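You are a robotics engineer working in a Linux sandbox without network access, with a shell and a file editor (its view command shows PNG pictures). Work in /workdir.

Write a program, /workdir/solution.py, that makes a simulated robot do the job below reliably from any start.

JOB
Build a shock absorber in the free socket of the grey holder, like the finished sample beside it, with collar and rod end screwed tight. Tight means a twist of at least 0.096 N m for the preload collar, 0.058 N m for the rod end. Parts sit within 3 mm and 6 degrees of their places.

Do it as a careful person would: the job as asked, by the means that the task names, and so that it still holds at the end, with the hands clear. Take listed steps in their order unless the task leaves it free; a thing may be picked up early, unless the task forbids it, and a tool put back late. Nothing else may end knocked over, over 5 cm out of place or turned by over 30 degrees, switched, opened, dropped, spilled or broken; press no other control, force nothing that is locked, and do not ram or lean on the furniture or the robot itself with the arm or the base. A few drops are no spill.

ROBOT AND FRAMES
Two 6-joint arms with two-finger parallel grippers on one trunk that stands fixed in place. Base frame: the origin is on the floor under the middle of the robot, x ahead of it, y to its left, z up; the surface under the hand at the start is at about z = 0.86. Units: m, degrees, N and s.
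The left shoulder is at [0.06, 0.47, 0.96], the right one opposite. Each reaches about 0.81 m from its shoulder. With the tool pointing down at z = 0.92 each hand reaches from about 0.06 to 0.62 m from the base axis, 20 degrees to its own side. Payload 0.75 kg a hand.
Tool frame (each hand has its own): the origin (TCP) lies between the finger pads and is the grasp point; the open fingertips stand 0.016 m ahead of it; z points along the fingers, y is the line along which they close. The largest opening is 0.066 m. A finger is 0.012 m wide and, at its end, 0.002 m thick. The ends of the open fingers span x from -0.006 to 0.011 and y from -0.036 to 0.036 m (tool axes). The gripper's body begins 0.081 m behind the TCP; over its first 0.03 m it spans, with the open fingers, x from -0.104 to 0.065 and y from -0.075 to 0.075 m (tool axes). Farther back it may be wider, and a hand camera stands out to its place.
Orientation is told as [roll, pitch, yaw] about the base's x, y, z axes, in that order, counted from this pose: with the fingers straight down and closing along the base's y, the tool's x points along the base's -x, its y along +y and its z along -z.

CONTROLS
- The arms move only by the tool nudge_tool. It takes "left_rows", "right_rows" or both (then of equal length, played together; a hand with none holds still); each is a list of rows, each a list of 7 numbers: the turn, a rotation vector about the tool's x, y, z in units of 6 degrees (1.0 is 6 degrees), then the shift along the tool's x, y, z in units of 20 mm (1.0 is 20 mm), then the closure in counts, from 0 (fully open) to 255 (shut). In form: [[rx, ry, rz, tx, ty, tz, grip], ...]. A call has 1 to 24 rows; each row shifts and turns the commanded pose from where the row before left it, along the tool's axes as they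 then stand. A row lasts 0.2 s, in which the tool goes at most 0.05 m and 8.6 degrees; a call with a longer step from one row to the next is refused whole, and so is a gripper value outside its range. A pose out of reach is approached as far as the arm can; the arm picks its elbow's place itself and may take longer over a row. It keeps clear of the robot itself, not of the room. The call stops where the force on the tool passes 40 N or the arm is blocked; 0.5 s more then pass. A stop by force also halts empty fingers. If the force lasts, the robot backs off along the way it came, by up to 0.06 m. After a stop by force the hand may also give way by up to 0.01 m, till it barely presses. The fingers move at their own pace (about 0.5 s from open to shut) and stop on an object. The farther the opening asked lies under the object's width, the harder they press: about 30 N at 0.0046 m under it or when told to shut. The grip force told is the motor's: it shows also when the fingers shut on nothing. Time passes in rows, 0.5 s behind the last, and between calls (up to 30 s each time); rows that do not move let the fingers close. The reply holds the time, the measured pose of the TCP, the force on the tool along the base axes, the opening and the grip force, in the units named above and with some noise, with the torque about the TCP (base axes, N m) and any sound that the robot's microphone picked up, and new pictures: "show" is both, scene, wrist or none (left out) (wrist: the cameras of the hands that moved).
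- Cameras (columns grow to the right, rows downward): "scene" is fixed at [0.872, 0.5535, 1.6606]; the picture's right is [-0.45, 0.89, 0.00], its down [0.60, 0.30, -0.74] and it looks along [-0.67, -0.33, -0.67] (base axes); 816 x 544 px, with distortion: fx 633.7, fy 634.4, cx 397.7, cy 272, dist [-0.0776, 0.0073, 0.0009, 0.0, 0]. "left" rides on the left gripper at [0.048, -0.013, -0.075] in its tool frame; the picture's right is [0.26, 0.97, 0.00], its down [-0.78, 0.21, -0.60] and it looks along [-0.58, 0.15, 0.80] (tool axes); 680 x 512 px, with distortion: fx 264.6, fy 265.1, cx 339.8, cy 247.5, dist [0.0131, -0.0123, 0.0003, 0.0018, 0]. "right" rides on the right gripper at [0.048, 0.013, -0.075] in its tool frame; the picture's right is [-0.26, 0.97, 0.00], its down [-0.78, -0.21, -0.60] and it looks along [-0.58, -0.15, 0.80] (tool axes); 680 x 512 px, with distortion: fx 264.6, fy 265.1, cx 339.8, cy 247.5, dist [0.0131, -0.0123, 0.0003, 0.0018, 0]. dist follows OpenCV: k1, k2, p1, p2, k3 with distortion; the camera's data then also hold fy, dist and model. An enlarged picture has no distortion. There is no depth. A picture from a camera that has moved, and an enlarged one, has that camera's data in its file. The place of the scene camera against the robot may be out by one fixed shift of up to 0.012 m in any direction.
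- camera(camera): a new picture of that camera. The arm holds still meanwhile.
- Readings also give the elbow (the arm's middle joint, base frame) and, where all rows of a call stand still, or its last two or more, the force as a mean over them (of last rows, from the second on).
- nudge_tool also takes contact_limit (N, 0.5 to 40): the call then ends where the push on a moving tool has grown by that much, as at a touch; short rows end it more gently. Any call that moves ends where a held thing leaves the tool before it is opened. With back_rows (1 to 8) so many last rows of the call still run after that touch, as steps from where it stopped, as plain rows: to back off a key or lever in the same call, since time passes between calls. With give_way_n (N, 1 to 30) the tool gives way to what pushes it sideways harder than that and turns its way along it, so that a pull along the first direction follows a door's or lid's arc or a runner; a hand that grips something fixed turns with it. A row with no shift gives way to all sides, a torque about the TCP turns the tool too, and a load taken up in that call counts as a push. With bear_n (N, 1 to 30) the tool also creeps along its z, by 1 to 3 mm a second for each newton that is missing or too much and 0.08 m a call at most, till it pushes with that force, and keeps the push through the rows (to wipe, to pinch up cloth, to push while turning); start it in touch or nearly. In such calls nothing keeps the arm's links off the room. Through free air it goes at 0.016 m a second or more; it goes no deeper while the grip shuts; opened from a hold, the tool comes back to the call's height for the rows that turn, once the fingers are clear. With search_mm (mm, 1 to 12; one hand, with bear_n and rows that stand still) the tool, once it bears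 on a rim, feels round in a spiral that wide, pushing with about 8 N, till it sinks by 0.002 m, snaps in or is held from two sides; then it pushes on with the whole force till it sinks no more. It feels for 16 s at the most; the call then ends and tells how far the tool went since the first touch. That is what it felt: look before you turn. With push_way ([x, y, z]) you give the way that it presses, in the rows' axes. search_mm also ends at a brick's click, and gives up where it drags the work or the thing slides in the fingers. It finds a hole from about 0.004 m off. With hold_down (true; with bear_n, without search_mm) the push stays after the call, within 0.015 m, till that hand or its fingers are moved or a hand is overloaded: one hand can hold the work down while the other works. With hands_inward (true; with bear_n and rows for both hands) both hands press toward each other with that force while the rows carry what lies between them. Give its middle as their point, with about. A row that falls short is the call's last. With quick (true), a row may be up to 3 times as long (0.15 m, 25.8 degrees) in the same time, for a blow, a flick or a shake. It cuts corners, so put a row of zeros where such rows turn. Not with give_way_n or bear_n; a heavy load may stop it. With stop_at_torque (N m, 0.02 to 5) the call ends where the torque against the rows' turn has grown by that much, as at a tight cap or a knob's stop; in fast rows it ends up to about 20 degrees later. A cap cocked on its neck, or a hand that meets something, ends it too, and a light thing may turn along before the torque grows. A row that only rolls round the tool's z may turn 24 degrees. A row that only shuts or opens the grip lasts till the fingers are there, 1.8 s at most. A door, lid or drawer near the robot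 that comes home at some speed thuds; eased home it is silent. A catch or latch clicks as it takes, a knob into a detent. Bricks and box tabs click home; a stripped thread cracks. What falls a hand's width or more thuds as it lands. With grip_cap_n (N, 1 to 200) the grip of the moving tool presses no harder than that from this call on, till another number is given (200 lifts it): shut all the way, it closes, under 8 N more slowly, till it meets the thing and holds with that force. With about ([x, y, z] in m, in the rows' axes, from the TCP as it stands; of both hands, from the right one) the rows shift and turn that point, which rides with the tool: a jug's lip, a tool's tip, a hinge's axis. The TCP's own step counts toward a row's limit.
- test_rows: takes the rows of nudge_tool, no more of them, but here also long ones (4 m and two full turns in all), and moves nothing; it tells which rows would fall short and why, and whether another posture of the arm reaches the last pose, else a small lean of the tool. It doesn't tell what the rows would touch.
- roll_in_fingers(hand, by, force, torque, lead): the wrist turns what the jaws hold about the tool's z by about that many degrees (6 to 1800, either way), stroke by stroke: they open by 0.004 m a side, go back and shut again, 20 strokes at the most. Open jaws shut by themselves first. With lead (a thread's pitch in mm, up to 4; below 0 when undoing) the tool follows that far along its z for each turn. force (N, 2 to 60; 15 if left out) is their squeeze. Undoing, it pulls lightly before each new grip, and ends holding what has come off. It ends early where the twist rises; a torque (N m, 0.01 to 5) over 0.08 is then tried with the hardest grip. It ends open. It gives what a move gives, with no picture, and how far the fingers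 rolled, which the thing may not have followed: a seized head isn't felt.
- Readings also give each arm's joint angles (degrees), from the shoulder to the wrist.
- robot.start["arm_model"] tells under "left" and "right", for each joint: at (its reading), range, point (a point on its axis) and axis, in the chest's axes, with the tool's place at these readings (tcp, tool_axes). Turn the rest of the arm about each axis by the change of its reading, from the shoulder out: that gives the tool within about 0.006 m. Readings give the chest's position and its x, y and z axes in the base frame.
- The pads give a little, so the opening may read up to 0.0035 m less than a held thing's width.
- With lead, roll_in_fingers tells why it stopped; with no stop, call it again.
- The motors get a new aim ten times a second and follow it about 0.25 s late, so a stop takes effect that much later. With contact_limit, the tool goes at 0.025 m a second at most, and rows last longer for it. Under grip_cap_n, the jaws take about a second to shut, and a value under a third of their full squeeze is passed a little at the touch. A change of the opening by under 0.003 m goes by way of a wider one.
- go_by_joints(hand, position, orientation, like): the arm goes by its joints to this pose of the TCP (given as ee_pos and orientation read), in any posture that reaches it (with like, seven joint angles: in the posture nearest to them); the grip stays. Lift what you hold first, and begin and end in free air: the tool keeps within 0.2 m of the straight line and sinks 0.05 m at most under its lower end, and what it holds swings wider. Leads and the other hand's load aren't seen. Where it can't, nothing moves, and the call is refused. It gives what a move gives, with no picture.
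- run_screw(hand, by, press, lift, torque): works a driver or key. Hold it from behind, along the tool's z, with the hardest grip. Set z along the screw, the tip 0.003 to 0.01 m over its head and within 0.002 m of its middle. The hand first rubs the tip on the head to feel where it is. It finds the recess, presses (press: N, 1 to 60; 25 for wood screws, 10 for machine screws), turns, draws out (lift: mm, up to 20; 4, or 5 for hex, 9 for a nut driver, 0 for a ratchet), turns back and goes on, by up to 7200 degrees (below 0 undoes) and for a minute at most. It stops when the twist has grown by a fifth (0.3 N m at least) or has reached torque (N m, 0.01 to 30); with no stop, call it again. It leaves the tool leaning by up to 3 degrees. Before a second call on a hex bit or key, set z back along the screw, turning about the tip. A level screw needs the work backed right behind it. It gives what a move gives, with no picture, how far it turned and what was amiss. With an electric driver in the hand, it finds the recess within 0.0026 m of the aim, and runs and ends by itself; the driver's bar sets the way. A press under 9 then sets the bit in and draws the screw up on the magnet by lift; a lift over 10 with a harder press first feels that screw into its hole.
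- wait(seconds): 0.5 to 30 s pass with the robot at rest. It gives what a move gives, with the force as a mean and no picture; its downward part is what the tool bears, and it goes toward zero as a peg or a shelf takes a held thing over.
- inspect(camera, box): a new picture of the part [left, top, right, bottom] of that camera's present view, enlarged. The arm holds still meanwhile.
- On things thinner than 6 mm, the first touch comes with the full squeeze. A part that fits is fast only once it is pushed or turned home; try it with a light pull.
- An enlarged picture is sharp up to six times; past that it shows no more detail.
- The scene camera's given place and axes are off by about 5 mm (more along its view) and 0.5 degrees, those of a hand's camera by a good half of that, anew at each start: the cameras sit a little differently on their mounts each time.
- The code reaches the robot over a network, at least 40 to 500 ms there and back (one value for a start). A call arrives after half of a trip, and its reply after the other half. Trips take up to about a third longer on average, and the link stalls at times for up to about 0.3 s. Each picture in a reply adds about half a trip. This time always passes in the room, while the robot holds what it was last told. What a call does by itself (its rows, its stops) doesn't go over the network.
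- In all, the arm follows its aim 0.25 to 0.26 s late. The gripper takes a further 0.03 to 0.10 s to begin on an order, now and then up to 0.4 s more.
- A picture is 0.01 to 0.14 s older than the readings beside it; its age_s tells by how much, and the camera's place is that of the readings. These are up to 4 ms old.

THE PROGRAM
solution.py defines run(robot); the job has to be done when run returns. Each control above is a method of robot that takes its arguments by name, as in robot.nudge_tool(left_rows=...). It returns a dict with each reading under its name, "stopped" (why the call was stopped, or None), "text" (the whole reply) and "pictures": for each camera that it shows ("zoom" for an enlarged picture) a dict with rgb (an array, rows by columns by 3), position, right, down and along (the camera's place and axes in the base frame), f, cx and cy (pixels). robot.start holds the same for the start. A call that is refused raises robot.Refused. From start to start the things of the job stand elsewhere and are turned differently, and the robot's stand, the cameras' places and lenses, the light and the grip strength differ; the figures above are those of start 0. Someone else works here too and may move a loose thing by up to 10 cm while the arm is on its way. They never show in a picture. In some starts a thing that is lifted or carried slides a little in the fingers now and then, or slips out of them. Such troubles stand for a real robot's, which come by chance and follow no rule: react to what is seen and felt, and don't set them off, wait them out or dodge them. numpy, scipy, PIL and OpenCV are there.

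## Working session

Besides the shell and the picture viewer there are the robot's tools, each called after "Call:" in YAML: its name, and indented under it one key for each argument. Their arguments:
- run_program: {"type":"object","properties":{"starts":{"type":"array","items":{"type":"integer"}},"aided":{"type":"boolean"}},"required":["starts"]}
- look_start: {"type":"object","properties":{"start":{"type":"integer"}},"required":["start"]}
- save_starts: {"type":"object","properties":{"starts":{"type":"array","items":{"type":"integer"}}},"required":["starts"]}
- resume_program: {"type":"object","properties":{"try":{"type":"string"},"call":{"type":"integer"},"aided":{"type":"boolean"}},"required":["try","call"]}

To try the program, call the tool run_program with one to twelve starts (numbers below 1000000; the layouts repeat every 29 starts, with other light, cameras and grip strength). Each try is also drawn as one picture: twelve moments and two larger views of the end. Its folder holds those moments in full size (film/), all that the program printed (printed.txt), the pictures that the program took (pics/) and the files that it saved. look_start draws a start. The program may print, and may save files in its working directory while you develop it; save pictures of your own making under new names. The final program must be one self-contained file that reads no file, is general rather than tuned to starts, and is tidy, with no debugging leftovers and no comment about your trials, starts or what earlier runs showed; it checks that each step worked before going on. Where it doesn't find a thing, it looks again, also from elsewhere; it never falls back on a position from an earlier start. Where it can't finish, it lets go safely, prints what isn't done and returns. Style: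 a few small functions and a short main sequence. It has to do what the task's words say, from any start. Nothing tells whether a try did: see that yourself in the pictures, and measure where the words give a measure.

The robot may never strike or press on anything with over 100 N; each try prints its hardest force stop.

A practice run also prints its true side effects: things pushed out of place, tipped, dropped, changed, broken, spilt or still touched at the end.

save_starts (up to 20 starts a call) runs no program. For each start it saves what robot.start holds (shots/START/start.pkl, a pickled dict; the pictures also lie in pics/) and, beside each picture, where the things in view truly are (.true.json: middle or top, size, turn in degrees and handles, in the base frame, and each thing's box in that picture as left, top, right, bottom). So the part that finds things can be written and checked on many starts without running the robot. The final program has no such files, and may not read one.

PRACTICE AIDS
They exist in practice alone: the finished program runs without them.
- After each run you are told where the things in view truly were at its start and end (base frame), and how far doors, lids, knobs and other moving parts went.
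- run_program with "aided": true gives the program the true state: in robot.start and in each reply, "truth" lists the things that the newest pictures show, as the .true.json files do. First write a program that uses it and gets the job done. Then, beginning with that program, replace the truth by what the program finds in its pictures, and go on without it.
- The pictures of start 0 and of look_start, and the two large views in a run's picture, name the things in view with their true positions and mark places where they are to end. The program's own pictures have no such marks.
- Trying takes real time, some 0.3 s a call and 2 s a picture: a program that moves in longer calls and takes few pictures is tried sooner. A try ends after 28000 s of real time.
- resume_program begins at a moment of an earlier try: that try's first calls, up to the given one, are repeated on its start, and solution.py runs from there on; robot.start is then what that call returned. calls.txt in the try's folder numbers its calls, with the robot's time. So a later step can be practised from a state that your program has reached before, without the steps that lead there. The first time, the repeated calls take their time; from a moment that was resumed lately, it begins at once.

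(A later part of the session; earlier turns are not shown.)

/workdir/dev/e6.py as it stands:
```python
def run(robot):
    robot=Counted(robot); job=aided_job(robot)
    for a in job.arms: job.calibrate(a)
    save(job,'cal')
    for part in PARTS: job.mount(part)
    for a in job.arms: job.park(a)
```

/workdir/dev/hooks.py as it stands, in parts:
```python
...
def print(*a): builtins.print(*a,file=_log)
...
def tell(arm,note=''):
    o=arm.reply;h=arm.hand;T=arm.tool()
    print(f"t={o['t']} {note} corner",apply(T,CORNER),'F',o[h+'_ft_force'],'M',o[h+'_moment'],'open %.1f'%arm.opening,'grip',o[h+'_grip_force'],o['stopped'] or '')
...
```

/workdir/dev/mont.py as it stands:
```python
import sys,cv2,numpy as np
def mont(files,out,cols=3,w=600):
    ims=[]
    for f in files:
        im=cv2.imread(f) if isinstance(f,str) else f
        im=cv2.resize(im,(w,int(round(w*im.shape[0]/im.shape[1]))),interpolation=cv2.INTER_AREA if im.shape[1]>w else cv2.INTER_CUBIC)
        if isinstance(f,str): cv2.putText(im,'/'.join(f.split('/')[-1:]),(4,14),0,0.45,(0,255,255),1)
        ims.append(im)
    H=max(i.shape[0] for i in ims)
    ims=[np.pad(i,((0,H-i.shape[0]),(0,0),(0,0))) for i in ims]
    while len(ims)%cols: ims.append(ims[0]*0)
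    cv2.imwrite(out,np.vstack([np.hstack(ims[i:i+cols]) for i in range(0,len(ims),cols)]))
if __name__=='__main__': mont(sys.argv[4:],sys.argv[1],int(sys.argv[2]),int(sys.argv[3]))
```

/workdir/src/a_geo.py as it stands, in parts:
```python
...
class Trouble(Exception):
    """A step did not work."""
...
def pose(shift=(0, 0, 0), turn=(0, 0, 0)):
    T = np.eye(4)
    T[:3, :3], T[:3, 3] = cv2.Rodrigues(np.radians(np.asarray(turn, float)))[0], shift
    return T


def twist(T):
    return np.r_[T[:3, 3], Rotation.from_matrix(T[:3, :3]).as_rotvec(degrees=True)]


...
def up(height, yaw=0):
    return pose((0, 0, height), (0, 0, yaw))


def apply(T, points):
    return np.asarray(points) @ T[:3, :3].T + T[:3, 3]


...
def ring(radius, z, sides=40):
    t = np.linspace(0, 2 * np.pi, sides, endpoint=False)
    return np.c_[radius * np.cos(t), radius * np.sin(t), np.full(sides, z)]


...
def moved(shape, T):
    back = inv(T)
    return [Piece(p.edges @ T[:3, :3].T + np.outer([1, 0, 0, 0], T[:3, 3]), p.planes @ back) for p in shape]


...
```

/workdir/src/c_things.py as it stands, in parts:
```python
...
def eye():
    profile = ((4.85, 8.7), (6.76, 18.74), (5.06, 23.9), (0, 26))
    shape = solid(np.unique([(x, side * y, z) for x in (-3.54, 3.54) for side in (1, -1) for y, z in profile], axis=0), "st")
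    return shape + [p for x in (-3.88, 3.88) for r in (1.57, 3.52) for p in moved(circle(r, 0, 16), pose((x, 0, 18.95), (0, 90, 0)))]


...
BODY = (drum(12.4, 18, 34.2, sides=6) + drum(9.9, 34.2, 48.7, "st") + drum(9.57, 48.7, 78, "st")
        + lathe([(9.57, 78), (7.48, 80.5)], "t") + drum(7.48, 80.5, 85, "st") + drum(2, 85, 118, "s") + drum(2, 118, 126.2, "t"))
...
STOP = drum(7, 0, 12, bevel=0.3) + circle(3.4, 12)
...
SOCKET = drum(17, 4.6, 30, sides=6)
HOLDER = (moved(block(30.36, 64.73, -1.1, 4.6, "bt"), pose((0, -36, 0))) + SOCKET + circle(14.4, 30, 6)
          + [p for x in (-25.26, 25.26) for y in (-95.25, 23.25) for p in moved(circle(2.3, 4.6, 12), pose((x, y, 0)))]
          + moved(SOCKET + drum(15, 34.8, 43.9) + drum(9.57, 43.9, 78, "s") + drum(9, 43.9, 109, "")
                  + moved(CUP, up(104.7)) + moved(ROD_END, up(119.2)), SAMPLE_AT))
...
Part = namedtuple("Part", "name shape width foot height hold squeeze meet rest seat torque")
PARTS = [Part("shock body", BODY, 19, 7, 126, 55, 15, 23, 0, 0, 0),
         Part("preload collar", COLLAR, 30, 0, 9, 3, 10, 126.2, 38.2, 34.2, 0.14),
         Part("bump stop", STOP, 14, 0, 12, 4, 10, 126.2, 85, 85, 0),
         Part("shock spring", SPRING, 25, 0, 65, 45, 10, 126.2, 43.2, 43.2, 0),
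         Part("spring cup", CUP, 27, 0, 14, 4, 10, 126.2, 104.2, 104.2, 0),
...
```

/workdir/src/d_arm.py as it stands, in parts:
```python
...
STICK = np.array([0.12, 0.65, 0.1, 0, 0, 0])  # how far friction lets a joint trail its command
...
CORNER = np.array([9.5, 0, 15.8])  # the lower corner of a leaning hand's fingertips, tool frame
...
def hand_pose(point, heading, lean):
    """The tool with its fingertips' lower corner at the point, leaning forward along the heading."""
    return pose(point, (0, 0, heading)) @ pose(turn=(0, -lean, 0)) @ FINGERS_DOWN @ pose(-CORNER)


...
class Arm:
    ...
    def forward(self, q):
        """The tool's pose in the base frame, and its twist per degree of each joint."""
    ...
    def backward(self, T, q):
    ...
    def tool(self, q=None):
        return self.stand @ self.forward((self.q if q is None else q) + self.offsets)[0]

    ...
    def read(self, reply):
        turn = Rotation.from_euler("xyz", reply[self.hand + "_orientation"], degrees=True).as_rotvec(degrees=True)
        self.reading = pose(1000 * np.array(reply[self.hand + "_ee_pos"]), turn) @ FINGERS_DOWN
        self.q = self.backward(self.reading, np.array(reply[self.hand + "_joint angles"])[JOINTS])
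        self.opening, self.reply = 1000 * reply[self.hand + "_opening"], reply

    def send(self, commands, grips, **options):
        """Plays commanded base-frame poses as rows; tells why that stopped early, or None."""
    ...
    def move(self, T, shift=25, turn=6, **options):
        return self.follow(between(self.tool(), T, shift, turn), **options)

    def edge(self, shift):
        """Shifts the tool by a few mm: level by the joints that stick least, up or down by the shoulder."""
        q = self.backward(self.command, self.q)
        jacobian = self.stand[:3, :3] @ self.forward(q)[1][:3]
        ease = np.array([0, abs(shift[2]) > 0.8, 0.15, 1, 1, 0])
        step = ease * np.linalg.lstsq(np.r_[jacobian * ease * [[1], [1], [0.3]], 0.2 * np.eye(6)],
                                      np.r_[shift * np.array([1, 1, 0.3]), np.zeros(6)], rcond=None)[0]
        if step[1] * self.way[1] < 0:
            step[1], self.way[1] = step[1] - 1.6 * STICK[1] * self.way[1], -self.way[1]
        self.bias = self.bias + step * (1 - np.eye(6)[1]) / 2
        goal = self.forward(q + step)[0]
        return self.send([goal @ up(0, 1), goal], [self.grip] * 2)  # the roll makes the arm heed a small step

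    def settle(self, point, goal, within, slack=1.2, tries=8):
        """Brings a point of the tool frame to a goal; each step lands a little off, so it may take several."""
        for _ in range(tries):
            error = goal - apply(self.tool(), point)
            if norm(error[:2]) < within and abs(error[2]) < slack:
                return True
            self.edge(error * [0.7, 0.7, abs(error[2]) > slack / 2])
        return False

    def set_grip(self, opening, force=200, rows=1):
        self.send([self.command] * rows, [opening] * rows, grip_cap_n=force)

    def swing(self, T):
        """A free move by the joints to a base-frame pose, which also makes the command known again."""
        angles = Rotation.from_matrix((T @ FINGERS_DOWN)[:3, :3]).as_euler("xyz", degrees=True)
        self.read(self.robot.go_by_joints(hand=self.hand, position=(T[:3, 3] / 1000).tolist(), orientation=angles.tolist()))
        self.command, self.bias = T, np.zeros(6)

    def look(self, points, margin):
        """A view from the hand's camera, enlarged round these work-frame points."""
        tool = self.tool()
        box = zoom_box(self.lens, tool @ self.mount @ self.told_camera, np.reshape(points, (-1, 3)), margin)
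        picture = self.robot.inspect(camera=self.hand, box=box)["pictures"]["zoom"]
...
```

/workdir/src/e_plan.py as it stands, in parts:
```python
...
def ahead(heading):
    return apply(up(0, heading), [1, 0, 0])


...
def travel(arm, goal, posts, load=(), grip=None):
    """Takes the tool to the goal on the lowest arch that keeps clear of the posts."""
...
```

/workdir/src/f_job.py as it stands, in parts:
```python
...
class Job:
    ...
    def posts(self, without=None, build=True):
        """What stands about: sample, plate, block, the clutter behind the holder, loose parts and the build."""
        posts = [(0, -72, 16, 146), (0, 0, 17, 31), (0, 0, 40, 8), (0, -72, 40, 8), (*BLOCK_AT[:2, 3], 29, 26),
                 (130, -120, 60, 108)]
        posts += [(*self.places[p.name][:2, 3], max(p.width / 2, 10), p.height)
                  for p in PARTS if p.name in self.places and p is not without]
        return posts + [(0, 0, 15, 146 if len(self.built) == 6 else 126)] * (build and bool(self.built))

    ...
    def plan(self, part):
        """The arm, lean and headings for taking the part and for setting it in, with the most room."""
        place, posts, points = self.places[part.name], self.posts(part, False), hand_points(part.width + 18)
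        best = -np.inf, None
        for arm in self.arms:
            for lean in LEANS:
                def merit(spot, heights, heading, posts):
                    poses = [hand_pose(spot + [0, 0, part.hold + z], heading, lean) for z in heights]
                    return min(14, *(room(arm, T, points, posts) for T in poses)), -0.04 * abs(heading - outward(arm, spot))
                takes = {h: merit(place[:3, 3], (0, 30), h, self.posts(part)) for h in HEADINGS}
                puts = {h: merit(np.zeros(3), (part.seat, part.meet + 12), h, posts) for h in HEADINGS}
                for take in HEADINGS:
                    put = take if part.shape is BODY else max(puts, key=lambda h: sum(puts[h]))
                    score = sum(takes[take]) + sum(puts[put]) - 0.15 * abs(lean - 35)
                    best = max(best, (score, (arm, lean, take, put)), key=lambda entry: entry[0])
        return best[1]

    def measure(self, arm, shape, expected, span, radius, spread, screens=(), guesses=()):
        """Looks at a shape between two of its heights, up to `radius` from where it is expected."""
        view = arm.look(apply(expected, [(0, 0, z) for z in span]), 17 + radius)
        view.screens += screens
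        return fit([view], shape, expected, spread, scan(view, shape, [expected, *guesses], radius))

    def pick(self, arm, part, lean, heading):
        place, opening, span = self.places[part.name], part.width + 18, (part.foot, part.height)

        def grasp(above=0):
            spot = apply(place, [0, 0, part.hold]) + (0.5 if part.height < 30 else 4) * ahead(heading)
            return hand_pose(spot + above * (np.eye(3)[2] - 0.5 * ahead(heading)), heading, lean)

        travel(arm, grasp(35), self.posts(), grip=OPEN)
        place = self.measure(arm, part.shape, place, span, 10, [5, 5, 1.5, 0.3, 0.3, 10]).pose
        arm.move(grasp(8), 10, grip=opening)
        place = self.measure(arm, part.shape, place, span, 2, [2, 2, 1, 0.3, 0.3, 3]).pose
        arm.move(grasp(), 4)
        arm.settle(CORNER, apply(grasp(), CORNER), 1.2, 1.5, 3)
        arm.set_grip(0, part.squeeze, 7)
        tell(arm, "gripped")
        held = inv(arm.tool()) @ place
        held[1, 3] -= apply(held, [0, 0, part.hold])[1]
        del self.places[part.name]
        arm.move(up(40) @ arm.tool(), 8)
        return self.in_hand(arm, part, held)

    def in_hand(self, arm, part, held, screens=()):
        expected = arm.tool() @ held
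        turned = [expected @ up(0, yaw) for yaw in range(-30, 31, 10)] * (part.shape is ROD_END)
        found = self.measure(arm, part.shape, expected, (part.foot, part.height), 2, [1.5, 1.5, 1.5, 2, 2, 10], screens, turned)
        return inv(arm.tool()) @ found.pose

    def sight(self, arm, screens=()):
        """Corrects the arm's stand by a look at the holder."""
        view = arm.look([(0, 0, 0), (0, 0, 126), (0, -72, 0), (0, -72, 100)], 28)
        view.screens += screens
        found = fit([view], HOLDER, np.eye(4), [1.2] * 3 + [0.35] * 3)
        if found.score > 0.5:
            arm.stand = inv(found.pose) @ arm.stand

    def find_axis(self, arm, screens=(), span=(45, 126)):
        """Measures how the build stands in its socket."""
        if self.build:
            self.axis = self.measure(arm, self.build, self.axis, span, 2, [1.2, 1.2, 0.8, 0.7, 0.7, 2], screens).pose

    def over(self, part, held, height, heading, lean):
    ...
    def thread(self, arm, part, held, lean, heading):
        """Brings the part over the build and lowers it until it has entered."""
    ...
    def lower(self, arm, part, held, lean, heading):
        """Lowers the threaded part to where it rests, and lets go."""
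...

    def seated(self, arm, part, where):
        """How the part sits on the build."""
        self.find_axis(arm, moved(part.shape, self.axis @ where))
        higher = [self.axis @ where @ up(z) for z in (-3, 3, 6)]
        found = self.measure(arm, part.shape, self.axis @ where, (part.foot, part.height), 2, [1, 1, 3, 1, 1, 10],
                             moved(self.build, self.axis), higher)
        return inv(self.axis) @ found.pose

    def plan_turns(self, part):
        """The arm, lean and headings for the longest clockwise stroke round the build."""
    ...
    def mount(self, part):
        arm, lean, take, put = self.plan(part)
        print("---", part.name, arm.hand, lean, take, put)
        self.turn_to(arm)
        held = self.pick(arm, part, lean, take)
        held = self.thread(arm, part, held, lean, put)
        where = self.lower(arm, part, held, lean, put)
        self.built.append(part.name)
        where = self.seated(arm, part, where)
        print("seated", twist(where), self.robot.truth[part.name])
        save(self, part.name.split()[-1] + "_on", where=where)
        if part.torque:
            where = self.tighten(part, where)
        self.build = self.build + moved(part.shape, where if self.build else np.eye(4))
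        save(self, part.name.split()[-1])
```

View /workdir/view/a.png

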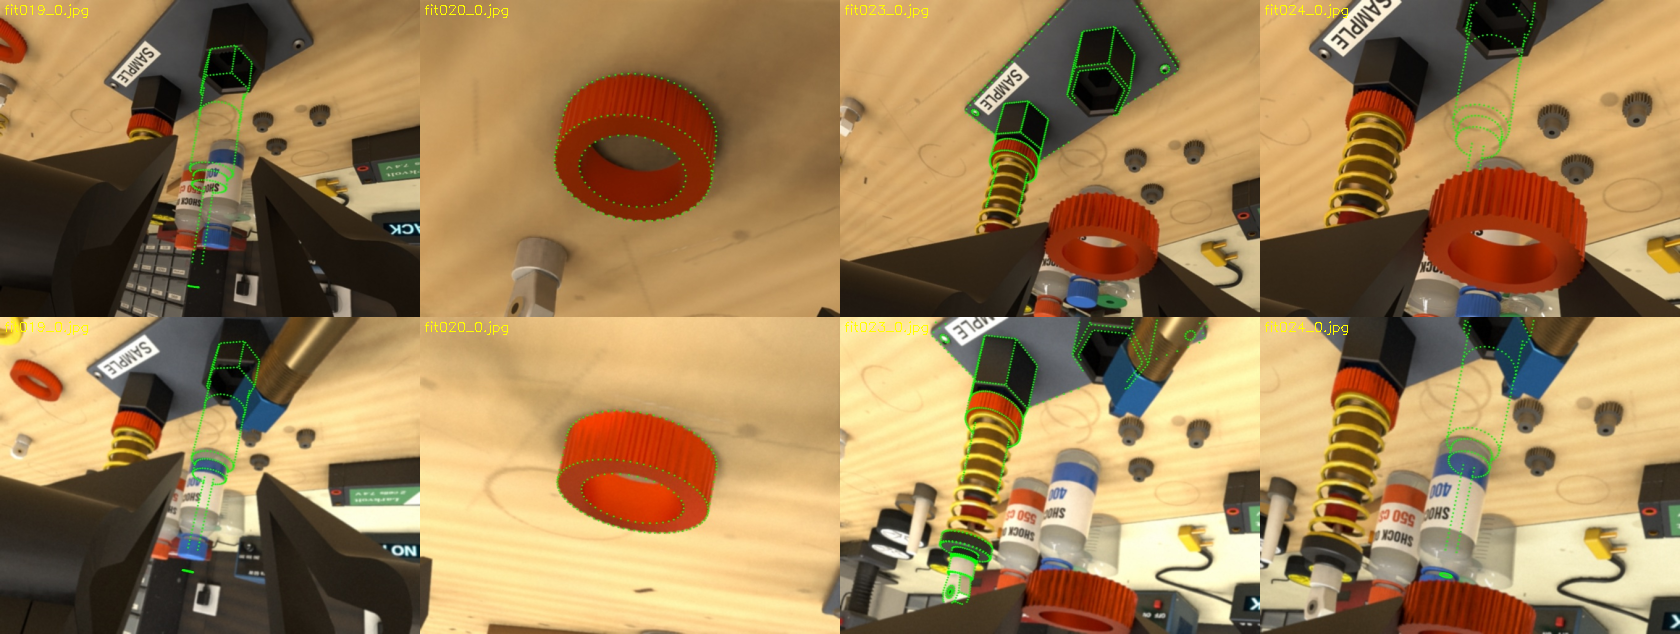

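```bash
cd /workdir && for s in 019_start3 019_start4 017_start3 017_start9 017_start4; do echo == $s; f=runs/$s/log.txt; [ -f $f ] || f=runs/$s/printed.txt; grep -E "^hover|pushed|lowered" $f | head -4 | cut -c1-110; done; sed -n 34,54p runs/019_start3/calls.txt | tr '\n' ';'; ls runs/019_start3 | head -5; python3 dev/mont.py view/a.png 3 560 runs/019_start3/fit0{16,17,18}_0.jpg runs/019_start4/fit0{16,17,18}_0.jpg
```

```text
== 019_start3
hover [-0.57 -0.17 26.57  0.39 -0.28 -0.37] axis [0. 0. 0. 0. 0. 0.]
t=69.8 pushed corner [ 1.01 -6.63 74.09] F [0.5, -0.3, 2.1] M [0.14, 0.02, -0.03] open 18.3 grip 12.2 
pushed [-1.93 -2.01 18.92 -0.08 -0.12  1.44]
t=71.8 lowered corner [ 3.52 -7.61 66.9 ] F [-0.1, -1.9, 8.6] M [0.16, 0.13, 0.01] open 18.3 grip 12.4 
== 019_start4
hover [ 0.04  0.27 25.49  0.02 -0.    0.02] axis [0. 0. 0. 0. 0. 0.]
t=66.8 pushed corner [ 3.53 -3.39 70.64] F [1.0, -1.4, 3.0] M [0.11, 0.12, 0.04] open 18.1 grip 13.7 
pushed [ 0.31  0.4  15.79 -0.07 -0.09  0.22]
t=68.4 lowered corner [ 7.31 -6.95 68.05] F [0.7, -0.9, 11.5] M [0.12, 0.18, 0.01] open 18.1 grip 13.1 
== 017_start3
hover [ 0.04  0.29 26.01  0.36 -0.39 -0.29] axis [0. 0. 0. 0. 0. 0.]
t=68.7 pushed corner [ 2.78 -5.84 71.21] F [-0.4, -0.5, 2.3] M [0.18, 0.06, -0.01] open 18.3 grip 12.0 
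pushed [ 0.46 -0.33 16.47  0.08 -0.45  1.63]
t=70.7 lowered corner [ 3.85 -6.11 56.91] F [0.8, -1.7, 1.3] M [0.14, 0.05, -0.03] open 18.3 grip 12.5 
== 017_start9
hover [ 0.05  0.22 24.63  0.44  0.19 -0.2 ] axis [0. 0. 0. 0. 0. 0.]
t=65.6 pushed corner [ 1.62 -3.9  67.22] F [0.9, -2.3, 2.1] M [0.13, 0.02, -0.01] open 18.4 grip 12.9 
pushed [-1.16  1.15 14.15  0.58  0.14  0.99]
t=67.5 lowered corner [ 2.06 -3.75 54.08] F [0.1, -1.0, 3.3] M [0.18, 0.09, 0.0] open 18.4 grip 13.2 
== 017_start4
hover [-0.08 -0.07 25.43 -0.45  0.84  0.6 ] axis [0. 0. 0. 0. 0. 0.]
t=63.1 pushed corner [ 4.04 -4.57 71.44] F [1.6, -0.9, 1.6] M [0.1, 0.14, 0.0] open 18.1 grip 12.9 
pushed [ 0.29 -0.79 16.88 -0.41  0.5   0.84]
t=65.0 lowered corner [ 4.65 -4.39 56.15] F [-1.3, 2.0, 1.0] M [0.05, -0.04, -0.02] open 18.1 grip 13.0 
34 52.2 s inspect;35 53.5 s nudge_tool;36 53.7 s inspect;37 56.0 s nudge_tool;38 57.2 s nudge_tool;39 57.4 s inspect;40 59.3 s nudge_tool;41 60.4 s nudge_tool;42 61.4 s nudge_tool;43 62.6 s nudge_tool;44 63.7 s nudge_tool;45 64.7 s nudge_tool;46 65.8 s nudge_tool;47 66.9 s nudge_tool;48 67.9 s nudge_tool;49 69.8 s nudge_tool;50 70.0 s inspect;51 71.8 s nudge_tool;52 74.4 s nudge_tool;53 75.9 s nudge_tool;54 76.1 s inspect;body.pkl
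body_on.pkl
cal.pkl
calls.txt
collar_on.pkl
```

View /workdir/view/a.png

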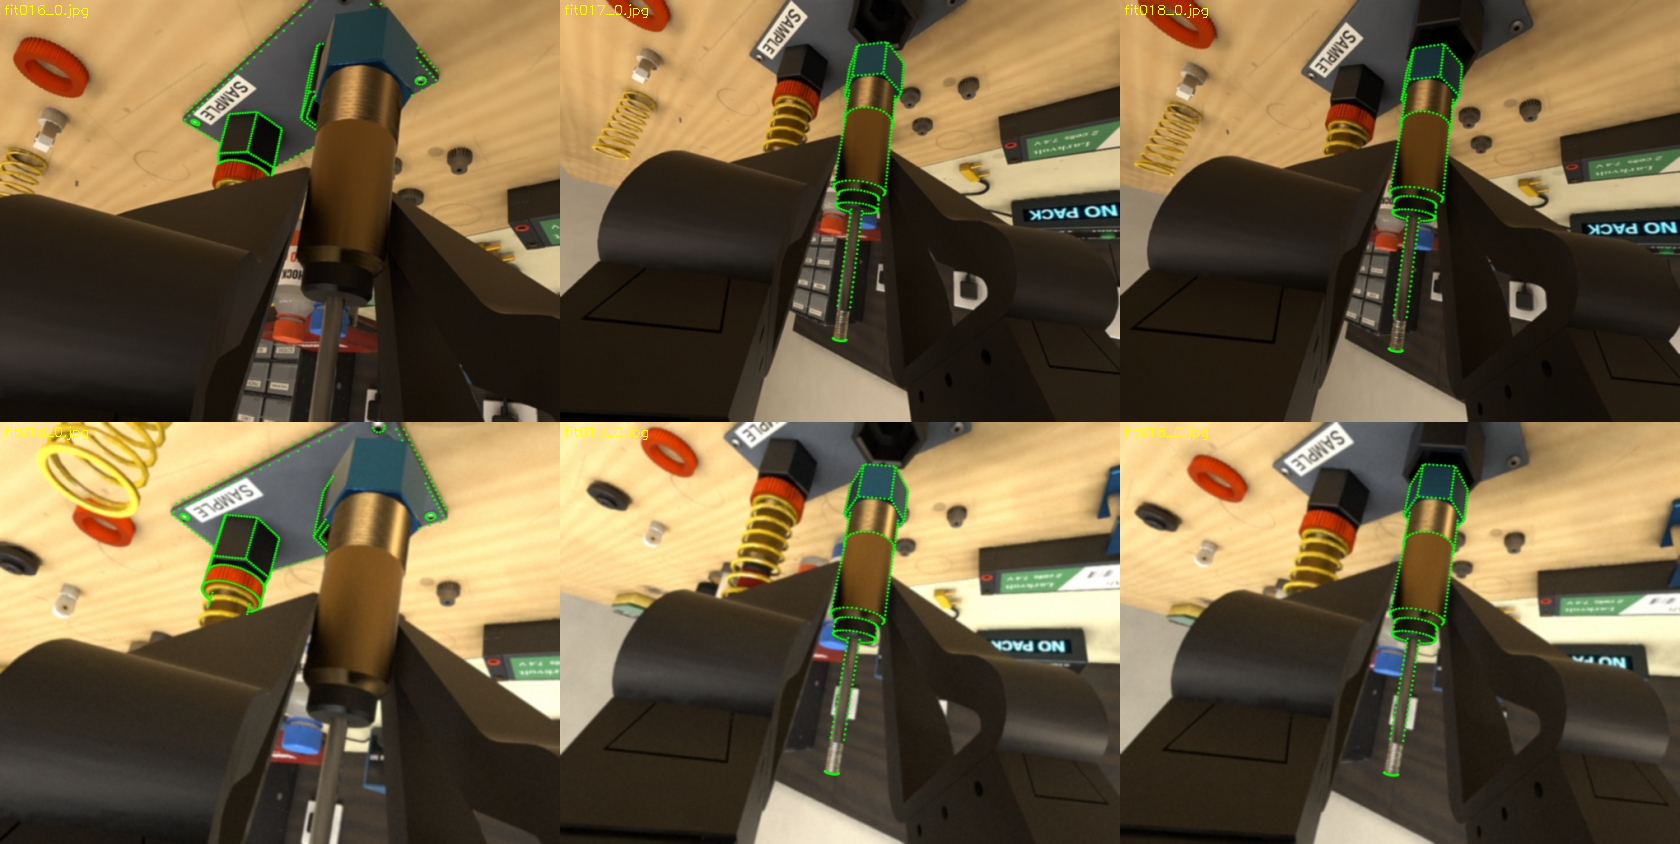

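```bash
cd /workdir && python3 - <<'EOF'
p='src/d_arm.py'; s=open(p).read()
a=s.index('    def edge('); b=s.index('    def set_grip')
s=s[:a]+'''    def edge(self, shift):
        """Shifts the tool by a few mm from its command; the level part goes by the joints that stick least."""
        q = self.backward(self.command, self.q)
        jacobian, ease = self.forward(q)[1], np.array([0, 0, 0.15, 1, 1, 0])
        level = self.stand[:3, :3] @ jacobian[:3] * ease * [[1], [1], [0.3]]
        step = ease * np.linalg.lstsq(np.r_[level, 0.2 * np.eye(6)], np.r_[shift[:2], np.zeros(7)], rcond=None)[0]
        step += np.linalg.solve(jacobian, np.r_[self.stand[2, :3] * shift[2], 0, 0, 0])
        if step[1] * self.way[1] < 0:
            step[1], self.way[1] = step[1] - 1.6 * STICK[1] * self.way[1], -self.way[1]
        goal = self.forward(q + step)[0]
        self.send([goal @ up(0, 1), goal], [self.grip] * 2)  # the roll makes the arm heed a small step

    def settle(self, point, goal, within, tries=8):
        """Brings a point of the tool frame straight over or under a goal; each step lands a little off."""
        for _ in range(tries):
            error = goal - apply(self.tool(), point)
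            print("     settle", -error)
            if norm(error[:2]) < within:
                break
            self.edge(error * [0.7, 0.7, 0])

    def sink(self, point, goal, stride):
        """Lowers a point of the tool frame to a goal, keeping it over the goal; tells whether it got there."""
        lag = 0
        while lag < 6:
            error = goal - apply(self.tool(), point)
            print("     sink", -error, "lag %.1f" % lag, self.reply[self.hand + "_ft_force"])
            if error[2] > -0.8:
                return True
            step = max(error[2], -stride)
            self.edge(np.r_[np.clip(0.6 * error[:2], -1, 1), step])
            lag = max(0.9 * lag - step + (goal - apply(self.tool(), point) - error)[2] * -1, 0) + 0.3
        return False

'''+s[b:]
s=s.replace("lag = max(0.9 * lag - step + (goal - apply(self.tool(), point) - error)[2] * -1, 0) + 0.3","lag = max(lag - step - (goal - apply(self.tool(), point) - error)[2], 0)")
open(p,'w').write(s)

p='src/c_things.py'; s=open(p).read()
s=s.replace("55, 15, 23, 0, 0, 0)","55, 15, 12, 0, 0, 0)").replace("3, 10, 126.2, 38.2","3, 10, 80.5, 38.2").replace("45, 10, 126.2, 43.2","45, 10, 80.5, 43.2")
open(p,'w').write(s)

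p='src/f_job.py'; s=open(p).read()
s=s.replace("for z in heights]\n","for z in heights]\n").replace("(part.seat, part.meet + 12)","(part.seat, self.clear(part) + 12)")
s=s.replace('''        arm.move(grasp(), 4)
        arm.settle(CORNER, apply(grasp(), CORNER), 1.2, 1.5, 3)
''','''        arm.sink(CORNER, apply(grasp(), CORNER), 4)
        arm.settle(CORNER, apply(grasp(), CORNER), 1.2, 2)
''')
a=s.index('    def find_axis'); b=s.index('    def seated')
s=s[:a]+'''    def find_axis(self, arm, screens=()):
        """Measures how the build, or else the empty socket, stands."""
        shape, span = (self.build, (45, 126)) if self.build else (HOLDER, (0, 45))
        self.axis = self.measure(arm, shape, self.axis, span, 2, [1.2, 1.2, 0.8, 0.7, 0.7, 2], screens).pose

    def clear(self, part):
        """The least height at which the part passes over the build."""
        return 126.2 if self.build else 30 - part.foot

    def over(self, part, held, height, heading, lean):
        """The tool pose that holds the part on the build's axis at this height."""
        x, y, _ = (hand_pose((0, 0, 0), heading, lean) @ held)[:3, 0]
        return self.axis @ up(height, 0 if part.shape is BODY else np.degrees(np.arctan2(y, x))) @ inv(held)

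    def set_in(self, arm, part, held, lean, heading):
        """Brings the part over the build, lowers it to where it rests and lets go; tells how it lies there."""
        def over(height):
            return self.over(part, held, height, heading, lean)

        def spot(height):
            return apply(self.axis, [0, 0, height + part.foot])

        load = apply(held, np.r_[ring(part.width / 2, part.foot, 8), ring(part.width / 2, part.height, 8)])
        travel(arm, pose(-60 * ahead(heading)) @ over(self.clear(part) + 20), self.posts(), load)
        self.sight(arm, self.build + moved(part.shape, arm.tool() @ held))
        for attempt in range(4):
            arm.move(over(self.clear(part) + 20), 10)
            arm.move(over(self.clear(part) + 7), 3)
            held = self.in_hand(arm, part, held)
            self.find_axis(arm, moved(part.shape, arm.tool() @ held))
            foot = apply(held, [0, 0, part.foot])
            print("hover", twist(inv(self.axis) @ arm.tool() @ held), "axis", twist(self.axis))
            arm.sink(foot, spot(part.meet + 2.5), 7)
            arm.settle(foot, spot(part.meet), 0.5)
            if arm.sink(foot, spot(max(part.meet - 4, part.rest - 1)), 2.5):
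                arm.sink(foot, spot(part.rest), 7)
            tell(arm, "pushed")
            held = self.in_hand(arm, part, held, moved(self.build or SOCKET, self.axis))
            where = inv(self.axis) @ arm.tool() @ held
            print("pushed", twist(where))
            if where[2, 3] < part.rest + 2.5:
                arm.set_grip(part.width + 14, rows=3)
                arm.move(pose([0, 0, 12] - 25 * ahead(heading)) @ arm.tool(), 8)
                return up(part.rest, twist(where)[5])
        raise Trouble(f"the {part.name} does not go on")

'''+s[b:]
s=s.replace('''        held = self.thread(arm, part, held, lean, put)
        where = self.lower(arm, part, held, lean, put)
''','''        where = self.set_in(arm, part, held, lean, put)
''')
s=s.replace('''        return inv(self.axis) @ found.pose

    def plan_turns''','''        if found.score < 0.33:
            raise Trouble(f"the {part.name} is not on the build")
        return inv(self.axis) @ found.pose

    def plan_turns''')
s=s.replace("        self.find_axis(arm, moved(part.shape, self.axis @ where))\n","        if self.build:\n            self.find_axis(arm, moved(part.shape, self.axis @ where))\n")
open(p,'w').write(s)
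EOF
cat > dev/lg.sh <<'EOF'
#!/bin/bash
sed 's/ sd \[.*//; s/stopped in row/STOP/; s/(\(left\|right\) hand).*//; s/.size.: [^]]*\], //; s/{.name.: //; s/ M \[[^]]*\]//; s/, .foot_top.*//; s/  */ /g' /workdir/runs/$1/log.txt | cut -c1-170
EOF
chmod +x dev/lg.sh; python3 dev/mk.py dev/hooks.py dev/e6.py; python3 dev/mock.py 3
```

```text
844 lines
calls 361 robot time 538 cpu 11
```

Call:
run_program:
  starts: [3,4]
  aided: true

```text
start 3: the program crashed; ended at 685 s after 285 calls; force stops 0; side effects: none; picture: runs/020_start3/film.png
truly, at the start (base frame, m): shock body middle [0.375, 0.058, 0.925], turned -90.0 degrees; bump stop middle [0.282, 0.091, 0.866], turned 32.0 degrees; shock spring middle [0.341, -0.283, 0.892], turned 33.0 degrees; spring cup middle [0.313, -0.042, 0.867], turned -136.0 degrees; preload collar middle [0.334, -0.148, 0.865], turned 13.0 degrees; rod end middle [0.343, -0.199, 0.873], turned -94.0 degrees; finished shock absorber middle [0.425, -0.102, 0.936], turned -90.0 degrees; oil bottle cap middle [0.535, -0.182, 0.954], turned -112.0 degrees; oil bottle cap middle [0.518, -0.118, 0.954], turned -65.0 degrees; felt dauber middle [0.502, -0.303, 0.895], turned -90.0 degrees; shock oil bottle middle [0.535, -0.182, 0.909], turned -112.0 degrees; shock oil bottle middle [0.518, -0.118, 0.909], turned -65.0 degrees; tin of tyre dressing middle [0.52, -0.35, 0.864], turned -90.0 degrees; block of solder cups middle [0.568, -0.242, 0.872], turned -76.0 degrees; pinion gear middle [0.497, -0.061, 0.865], turned -40.0 degrees; pinion gear middle [0.513, -0.022, 0.865], turned -90.0 degrees
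truly, at the end (base frame, m): shock body middle [0.425, -0.03, 0.927], turned -93.0 degrees; bump stop middle [0.282, 0.091, 0.866], turned 32.0 degrees; shock spring middle [0.341, -0.283, 0.892], turned 33.0 degrees; spring cup middle [0.313, -0.042, 0.867], turned -136.0 degrees; preload collar middle [0.425, -0.03, 0.899], turned 21.0 degrees; rod end middle [0.343, -0.199, 0.873], turned -94.0 degrees; finished shock absorber middle [0.425, -0.102, 0.936], turned -90.0 degrees; pinion gear middle [0.497, -0.061, 0.865], turned -40.0 degrees; pinion gear middle [0.513, -0.022, 0.865], turned -90.0 degrees; pinion gear middle [0.536, -0.072, 0.865], turned 10.0 degrees; shock oil bottle middle [0.518, -0.118, 0.909], turned -65.0 degrees; oil bottle cap middle [0.518, -0.118, 0.954], turned -65.0 degrees; shock stand middle [0.53, 0.11, 0.877], turned -90.0 degrees; shock oil bottle middle [0.535, -0.182, 0.909], turned -112.0 degrees; spare battery middle [0.595, 0.05, 0.872], turned -97.0 degrees; oil bottle cap middle [0.535, -0.182, 0.954], turned -112.0 degrees
truly, parts that move: left rear wheel turns from 0 (shut) to 360 (open) degrees: -0 at the start, -0 to -0 on the way, -0 at the end; right rear wheel turns from 0 (shut) to 360 (open) degrees: -0 at the start, -0 to -0 on the way, -0 at the end; spur gear turns from 0 (shut) to 360 (open) degrees: -0 at the start, -0 to -0 on the way, -0 at the end; motor spindle turns from 0 (shut) to 360 (open) degrees: 0.1 at the start, 0.1 to 0.1 on the way, 0.1 at the end; run-in motor switch slides from 0 (shut) to 8 (open) mm: 0 at the start, 0 to 0 on the way, 0 at the end; speed dial turns from 0 (shut) to 180 (open) degrees: 0 at the start, 0 to 0 on the way, 0 at the end
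Traceback (most recent call last):
  File "solution.py", line 843, in run
    for part in PARTS: job.mount(part)
                       ~~~~~~~~~^^^^^^
  File "solution.py", line 771, in mount
    where = self.tighten(part, where)
  File "solution.py", line 758, in tighten
    raise Trouble(f"the {part.name} does not get tight")
<run_path>.Trouble: the preload collar does not get tight

start 4: the program ran to its end; ended at 944 s after 546 calls; force stops 0; side effects: none; picture: runs/020_start4/film.png
truly, at the start (base frame, m): shock body middle [0.425, 0.108, 0.925], turned -90.0 degrees; bump stop middle [0.362, 0.131, 0.866], turned 22.0 degrees; shock spring middle [0.391, -0.009, 0.892], turned -102.0 degrees; spring cup middle [0.424, -0.233, 0.867], turned -93.0 degrees; preload collar middle [0.433, -0.126, 0.865], turned 115.0 degrees; rod end middle [0.466, -0.248, 0.873], turned -176.0 degrees; finished shock absorber middle [0.475, -0.052, 0.936], turned -90.0 degrees; oil bottle cap middle [0.568, -0.068, 0.954], turned -65.0 degrees; pinion gear middle [0.547, -0.011, 0.865], turned -40.0 degrees; pinion gear middle [0.563, 0.028, 0.865], turned -90.0 degrees; shock stand middle [0.58, 0.16, 0.877], turned -90.0 degrees; shock oil bottle middle [0.568, -0.068, 0.909], turned -65.0 degrees; shock absorber middle [0.568, 0.263, 0.867], turned 0.0 degrees; pinion gear middle [0.586, -0.022, 0.865], turned 10.0 degrees; oil bottle cap middle [0.585, -0.132, 0.954], turned -112.0 degrees; spare battery middle [0.645, 0.1, 0.872], turned -97.0 degrees
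truly, at the end (base frame, m): shock body middle [0.475, 0.02, 0.927], turned -90.0 degrees; bump stop middle [0.475, 0.02, 0.952], turned 32.0 degrees; shock spring middle [0.475, 0.021, 0.935], turned -99.0 degrees; spring cup middle [0.475, 0.02, 0.971], turned -116.0 degrees; preload collar middle [0.475, 0.02, 0.898], turned 70.0 degrees; rod end middle [0.475, 0.02, 0.991], turned 58.0 degrees; body clip middle [0.358, 0.554, 0.964], turned -43.0 degrees; body clip middle [0.355, 0.55, 0.947], turned -43.0 degrees; body clip middle [0.408, 0.505, 0.946], turned -43.0 degrees; left rear wheel middle [0.345, 0.601, 0.91], turned to -0.0 degrees (shut 0.0, open 360.0); right rear wheel middle [0.455, 0.499, 0.91], turned to -0.0 degrees (shut 0.0, open 360.0); run-in motor middle [0.527, 0.436, 0.897], turned -43.0 degrees; car battery middle [0.483, 0.622, 0.902], turned -43.0 degrees; battery lead middle [0.544, 0.554, 0.918]; battery connector middle [0.596, 0.553, 0.924], turned -74.0 degrees; felt dauber middle [0.552, -0.253, 0.895], turned -90.0 degrees
truly, parts that move: left rear wheel turns from 0 (shut) to 360 (open) degrees: -0 at the start, -0 to -0 on the way, -0 at the end; right rear wheel turns from 0 (shut) to 360 (open) degrees: -0 at the start, -0 to -0 on the way, -0 at the end
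```

View /workdir/runs/020_start4/film.png

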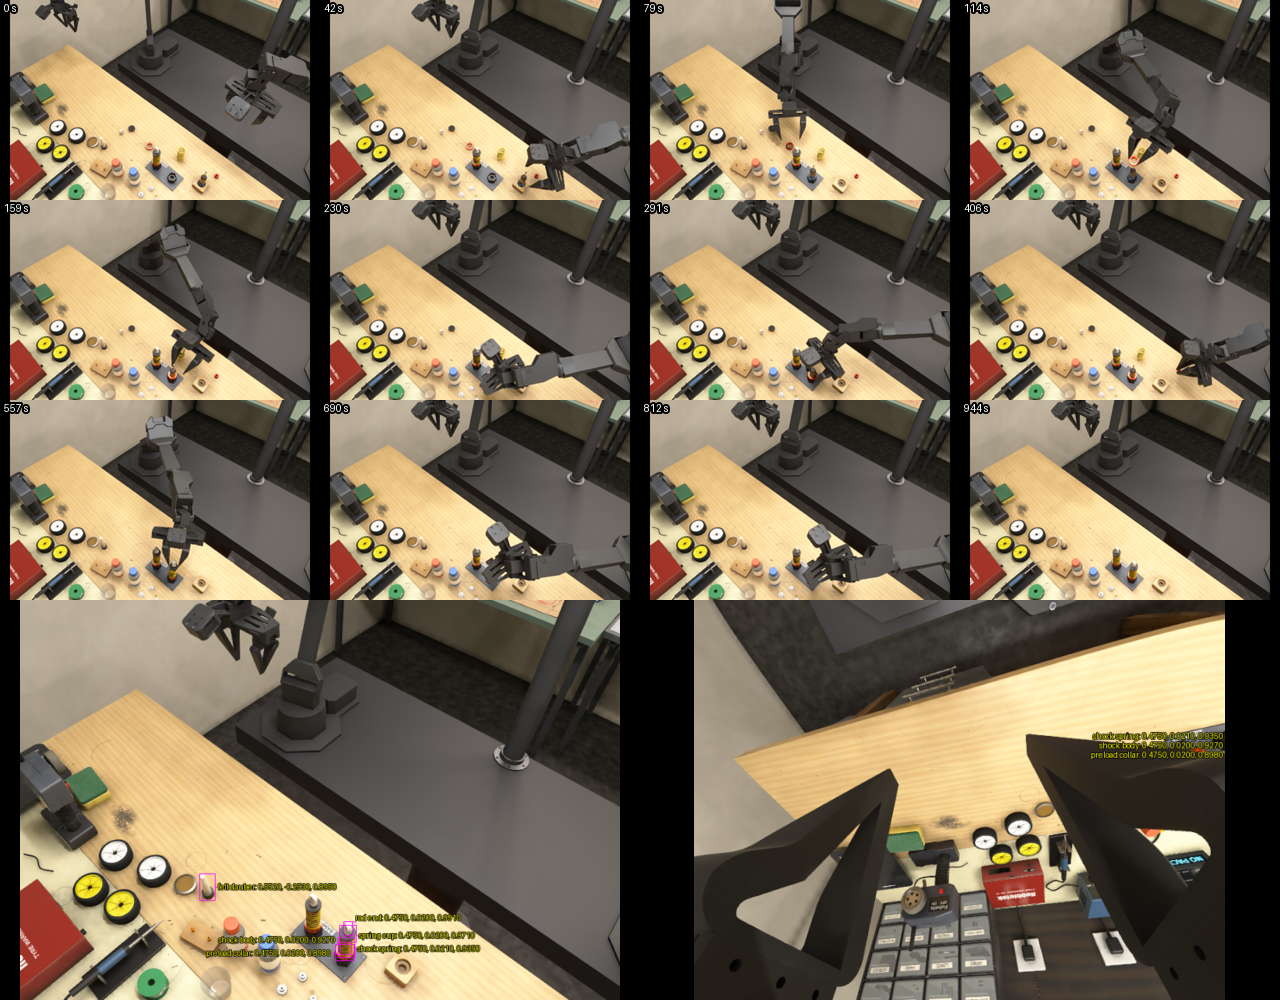

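```bash
cd /workdir && dev/lg.sh 020_start4 | sed -n '/--- shock body/,/--- bump/p' | grep -v "shut corner" | head -130
```

```text
--- shock body left 35 -45 -45
 fit013 BODY score 0.64 off [ 0.25 0.13 0.43 -0.07 0. 0.42]
 fit014 BODY score 0.65 off [-0.19 -0.13 0.32 -0.07 -0.04 -0.41]
 sink [-2.49 3.35 5.82] lag 0.0 [-4.5, 3.7, -0.4]
 sink [-0.37 -0.63 5.42] lag 3.6 [-2.0, 1.5, 0.0]
 settle [ 0.79 -0.34 3.92]
t=48.5 gripped corner [-46.3 84.67 56.09] F [0.5, -0.1, 2.5] open 18.1 grip 12.8 
 fit015 BODY score 0.72 off [ 0.51 -0.25 0.33 -0.27 -0.06 0.27]
 fit016 HOLDER score 0.63 off [ 0.66 0.39 0.93 0.09 -0.09 0.08]
 fit017 BODY score 0.72 off [-0.35 0.54 -0.14 0.17 -0.01 -0.69]
 fit018 HOLDER score 0.65 off [-0.53 0.59 0.44 -0.02 0.26 -0.02]
hover [ 1.28 -1.44 34.62 -0.1 -0.49 -0.71] axis [-0.53 0.59 0.44 -0.02 0.26 -0.02]
 sink [ 1.31 -1.42 20.11] lag 0.0 [-0.4, 1.0, 1.4]
 sink [ 0.62 0.39 13.32] lag 0.2 [0.0, -1.2, 1.7]
 sink [-0.19 0.61 4.33] lag 0.0 [1.5, -2.8, 1.9]
 sink [0.52 0.24 1.43] lag 1.4 [0.4, -0.8, 2.5]
 sink [-0.65 0.44 -2.75] lag 0.0 [1.4, -2.2, 2.0]
 settle [-0.64 0.44 -0.25]
 settle [-0.61 0.83 -1.06]
 settle [ 0.63 0.63 -0.59]
 settle [-0.4 -0.31 -1.35]
 settle [ 0.22 -0.36 -1.25]
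 sink [ 0.24 -0.36 2.75] lag 0.0 [-1.4, 2.2, -0.8]
 sink [ 1.3 -1.66 2.45] lag 2.2 [0.8, -1.5, 2.2]
 sink [ 0.96 -0.8 0.25] lag 2.4 [-1.1, 2.0, 0.7]
 sink [ 0.99 -0.8 8.25] lag 0.0 [-1.1, 2.0, 0.7]
 sink [ 0.28 -0.36 2.25] lag 1.0 [0.7, -1.2, 2.6]
 sink [-0.14 0.31 -0.03] lag 1.0 [0.8, -0.4, 4.7]
t=67.7 pushed corner [ 3.27 -3.19 57.5 ] F [0.8, -0.4, 4.7] open 18.1 grip 13.1 
 fit019 BODY score 0.71 off [ 0.33 -0.04 -0.24 0.06 -0.14 2.81]
pushed [ 0.16 0.29 -0.27 0.22 0.09 2.48]
 fit020 BODY score 0.59 off [-0.01 -0.08 -0.48 -0.14 -0.32 -0.69]
seated [-0.01 -0.08 -0.48 -0.13 -0.32 1.79] 'shock body', 'centre': [0.475, 0.02, 0.927], 'yaw': -90.0, 'tilt': 0
== saved body_on at call 57
== saved body at call 57
--- preload collar right 45 45 0
 fit021 COLLAR score 0.65 off [-0.75 2.66 2.14 -0.05 -0. 2.11]
 fit022 COLLAR score 0.62 off [ 0.56 1.45 -0.61 0.12 -0.04 -0.12]
 sink [-4.69 -1.54 6.42] lag 0.0 [-4.2, -2.3, 2.1]
 sink [-2.85 0.4 5.24] lag 2.8 [-3.8, -1.5, 2.1]
 sink [-0.82 -0.65 3.17] lag 4.7 [-2.2, -2.1, 1.9]
 sink [-0.13 -0.84 0.39] lag 5.1 [-3.1, -2.4, 2.1]
 settle [-0.13 -0.84 0.39]
t=88.5 gripped corner [ -37.79 -150.15 5.18] F [-2.2, -1.6, 1.3] open 29.0 grip 9.7 
 fit023 COLLAR score 0.73 off [-0.72 0.34 1.29 -0.14 -0.05 -0.78]
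 fit024 HOLDER score 0.75 off [ 0.41 -0.13 -0.04 0.09 -0.11 0.2 ]
 fit025 COLLAR score 0.30 off [ 0.31 0.09 -0.95 0.62 0.08 -0.33]
 fit026 BUILD score 0.76 off [ 0.15 -1.13 0.14 -0.15 -0.26 0.04]
hover [ 0.39 0.63 133.63 0.38 0.69 161.35] axis [-0.38 -0.54 0.58 -0.18 -0. 0.01]
 sink [ 0.39 0.78 50.63] lag 0.0 [-4.0, -6.9, -1.2]
 sink [ 0.31 0.7 41.06] lag 0.0 [5.6, 13.3, 2.0]
 sink [-1.06 -0.55 29.52] lag 0.0 [-1.3, -2.8, -3.5]
 sink [ 0.61 -0.8 22.69] lag 0.2 [7.8, 14.2, 1.9]
 sink [-0.67 -1.05 15.23] lag 0.0 [8.7, 15.1, 0.8]
 sink [-0.5 0.39 11.13] lag 2.9 [0.0, -0.5, -1.9]
 sink [ 0.37 -0.43 6.79] lag 5.6 [6.1, 11.8, 1.7]
 settle [1.21 0.19 4.72]
 settle [-0.6 -2.02 -0.06]
 settle [-0.12 0.08 -0.48]
 sink [-0.12 0.1 3.52] lag 0.0 [3.5, 7.1, 2.0]
 sink [-0.29 0.48 1.62] lag 0.6 [3.7, 7.0, 1.4]
 sink [-0.68 -0.58 -4.14] lag 0.0 [-1.4, -2.4, -1.6]
 sink [-0.68 -0.47 34.16] lag 0.0 [-1.4, -2.4, -1.6]
t=111.4 pushed corner [ 1.13 0.31 75.37] F [-0.2, -0.7, -0.1] open 29.0 grip 9.7 
 fit027 COLLAR score 0.64 off [ 0.24 -0.46 0.89 -0.5 -0.15 -0.38]
pushed [ 0.43 0.61 72.37 0.58 -0.18 161.09]
 fit028 COLLAR score 0.70 off [-0.24 0.09 -0.06 -0.32 0.1 -3.77]
 fit029 BUILD score 0.93 off [ 0.07 0.13 0.15 -0.03 -0.18 0.05]
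hover [ 0.95 -1.45 130.95 0.36 0.34 157.07] axis [-0.3 -0.4 0.73 -0.21 -0.18 0.06]
 sink [ 0.8 -1.27 47.96] lag 0.0 [8.2, 15.4, 2.0]
 sink [-0.24 -0.97 39.91] lag 0.0 [8.6, 15.8, 2.6]
 sink [-0.6 -0.1 33.74] lag 0.8 [6.1, 12.2, 0.4]
 sink [ 0.46 -1.35 27.71] lag 1.8 [4.2, 9.6, 0.8]
 sink [ 0.45 -0.4 20.64] lag 1.7 [6.4, 12.8, -0.1]
 sink [-0.5 0.19 14.54] lag 2.6 [7.1, 13.1, 1.3]
 sink [-0.05 -0.73 6.41] lag 1.5 [8.0, 13.8, 0.4]
 sink [ 0.06 -0.75 -0.44] lag 1.1 [-0.2, -0.3, 0.9]
 settle [ 0.05 -0.74 2.06]
 settle [ 0.03 -0.09 2.14]
 sink [ 0.01 -0.08 6.14] lag 0.0 [4.1, 5.2, 1.4]
 sink [0.46 0. 6.35] lag 2.7 [-1.1, -2.3, 0.7]
 sink [-0.05 0.5 4.35] lag 3.2 [2.5, 5.5, 2.0]
 sink [-0.15 -0.24 1.87] lag 3.2 [2.5, 4.3, 1.6]
 sink [-0.45 0.11 -0.73] lag 2.5 [2.5, 5.7, 1.7]
 sink [-0.57 0.25 37.57] lag 0.0 [2.5, 5.7, 1.7]
 sink [ 0.58 -0.16 34.73] lag 4.2 [0.5, 2.5, 1.9]
t=130.2 pushed corner [ 0.47 -0.31 71.26] F [-1.2, -0.6, 1.1] open 29.0 grip 9.7 
 fit030 COLLAR score 0.65 off [ 0.07 0.02 0.03 0.07 -0.2 -0.83]
pushed [ 0.07 -0.28 68.07 0.68 -1.93 156.51]
 fit031 COLLAR score 0.73 off [ 0.13 0.11 0.11 -0.09 0.14 0.42]
 fit032 BUILD score 0.78 off [ 0.19 -0.16 -0.06 -0. -0.16 0.2 ]
hover [ 0.52 -0.6 133.76 0.29 0.08 156.4 ] axis [-0.12 -0.56 0.67 -0.21 -0.34 0.26]
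 sink [ 0.22 -0.41 50.76] lag 0.0 [-4.4, -8.2, -1.0]
 sink [ 0.25 0.2 38.82] lag 0.0 [7.8, 15.7, 2.6]
 sink [-0.48 -0.07 30.57] lag 0.0 [8.0, 14.8, 1.5]
 sink [ 0.27 -0.74 27.62] lag 4.0 [1.8, 3.5, -1.2]
 sink [ 0.17 0.19 20.24] lag 3.7 [6.9, 13.4, 1.1]
 sink [-0.04 -0.19 14.09] lag 4.5 [7.1, 12.0, 1.3]
 sink [-1.38 0.33 5.53] lag 3.0 [7.1, 12.5, 0.5]
 settle [ 0.26 -0.01 7.08]
 sink [ 0.24 0.01 11.08] lag 0.0 [-0.3, -0.1, 2.4]
 sink [-0.44 0.48 6.37] lag 0.0 [3.3, 5.0, 2.3]
 sink [-0.36 -0.59 1.82] lag 0.0 [2.7, 6.0, 1.7]
 sink [-0.23 -0.7 1.83] lag 1.8 [-4.1, -10.3, -1.3]
 sink [ 0.46 -0.64 1.15] lag 3.0 [-2.3, -2.9, 0.2]
 sink [0.58 0.4 1.03] lag 4.0 [2.4, 3.9, 1.7]
 sink [-0.19 0.5 -0.77] lag 3.2 [-2.7, -4.6, 0.7]
 sink [-0.42 0.64 37.53] lag 0.0 [-2.7, -4.6, 0.7]
 sink [-0.49 0.03 33.75] lag 3.2 [-1.2, -1.0, 1.2]
 sink [-0.42 -0.01 26.21] lag 2.7 [2.0, 3.4, 1.9]
 sink [ 0.13 0.24 18.54] lag 2.0 [2.3, 3.7, 2.1]
 sink [-0.45 -0.52 12.17] lag 2.6 [1.1, 1.6, 1.6]
 sink [-0.47 -1.22 4.64] lag 2.1 [0.8, -0.7, 2.1]
 sink [ 0.53 -0.08 1.75] lag 3.9 [1.5, 2.5, 1.8]
 sink [ 0.84 -0.6 0.06] lag 3.9 [-2.0, -3.7, 2.7]
t=155.5 pushed corner [ 1.54 -0.79 41.3 ] F [-2.0, -3.7, 2.7] open 29.0 grip 9.7 
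 fit033 COLLAR score 0.57 off [ 0.04 0.37 -0.35 1.66 -1.35 -1.29]
pushed [ 0.66 -0.92 37.9 1.3 1. 155.61]
 fit034 BUILD score 0.76 off [-0.56 -0.71 -0.36 0.19 1.05 -0.29]
 fit035 COLLAR score 0.62 off [-0.13 -0.15 0.09 0. 0.4 -0.97]
seated [ 0.18 0.09 38.29 -0.53 0.12 154.64] 'preload collar', 'centre': [0.475, 0.02, 0.903], 'yaw': 70.0, 'tilt': 0
== saved collar_on at call 135
turns left 30 -15 -100
 fit036 BUILD score 0.68 off [ 0.93 1.16 0.36 -0.07 -0.74 0.45]
 fit037 COLLAR score 0.57 off [ 1.08 -0.29 -0.21 -0.12 -0.79 4.02]
t=181.3 turned corner [-0.71 -1.24 37.94] F [-10.5, 8.6, -0.8] open 28.8 grip 18.7 
t=193.5 turned corner [-0.54 -1.09 39.02] F [-9.5, 6.8, 0.6] open 28.7 grip 18.2 
t=205.1 turned corner [-0.57 -1.34 39.13] F [-9.2, 7.0, -0.7] open 28.8 grip 19.0 
 fit038 BUILD score 0.65 off [ 0.17 0.38 -0.54 0.29 -0.35 0.3 ]
 fit039 COLLAR score 0.57 off [ 0.25 0.66 0.41 0.25 -0.08 -2.34]
```

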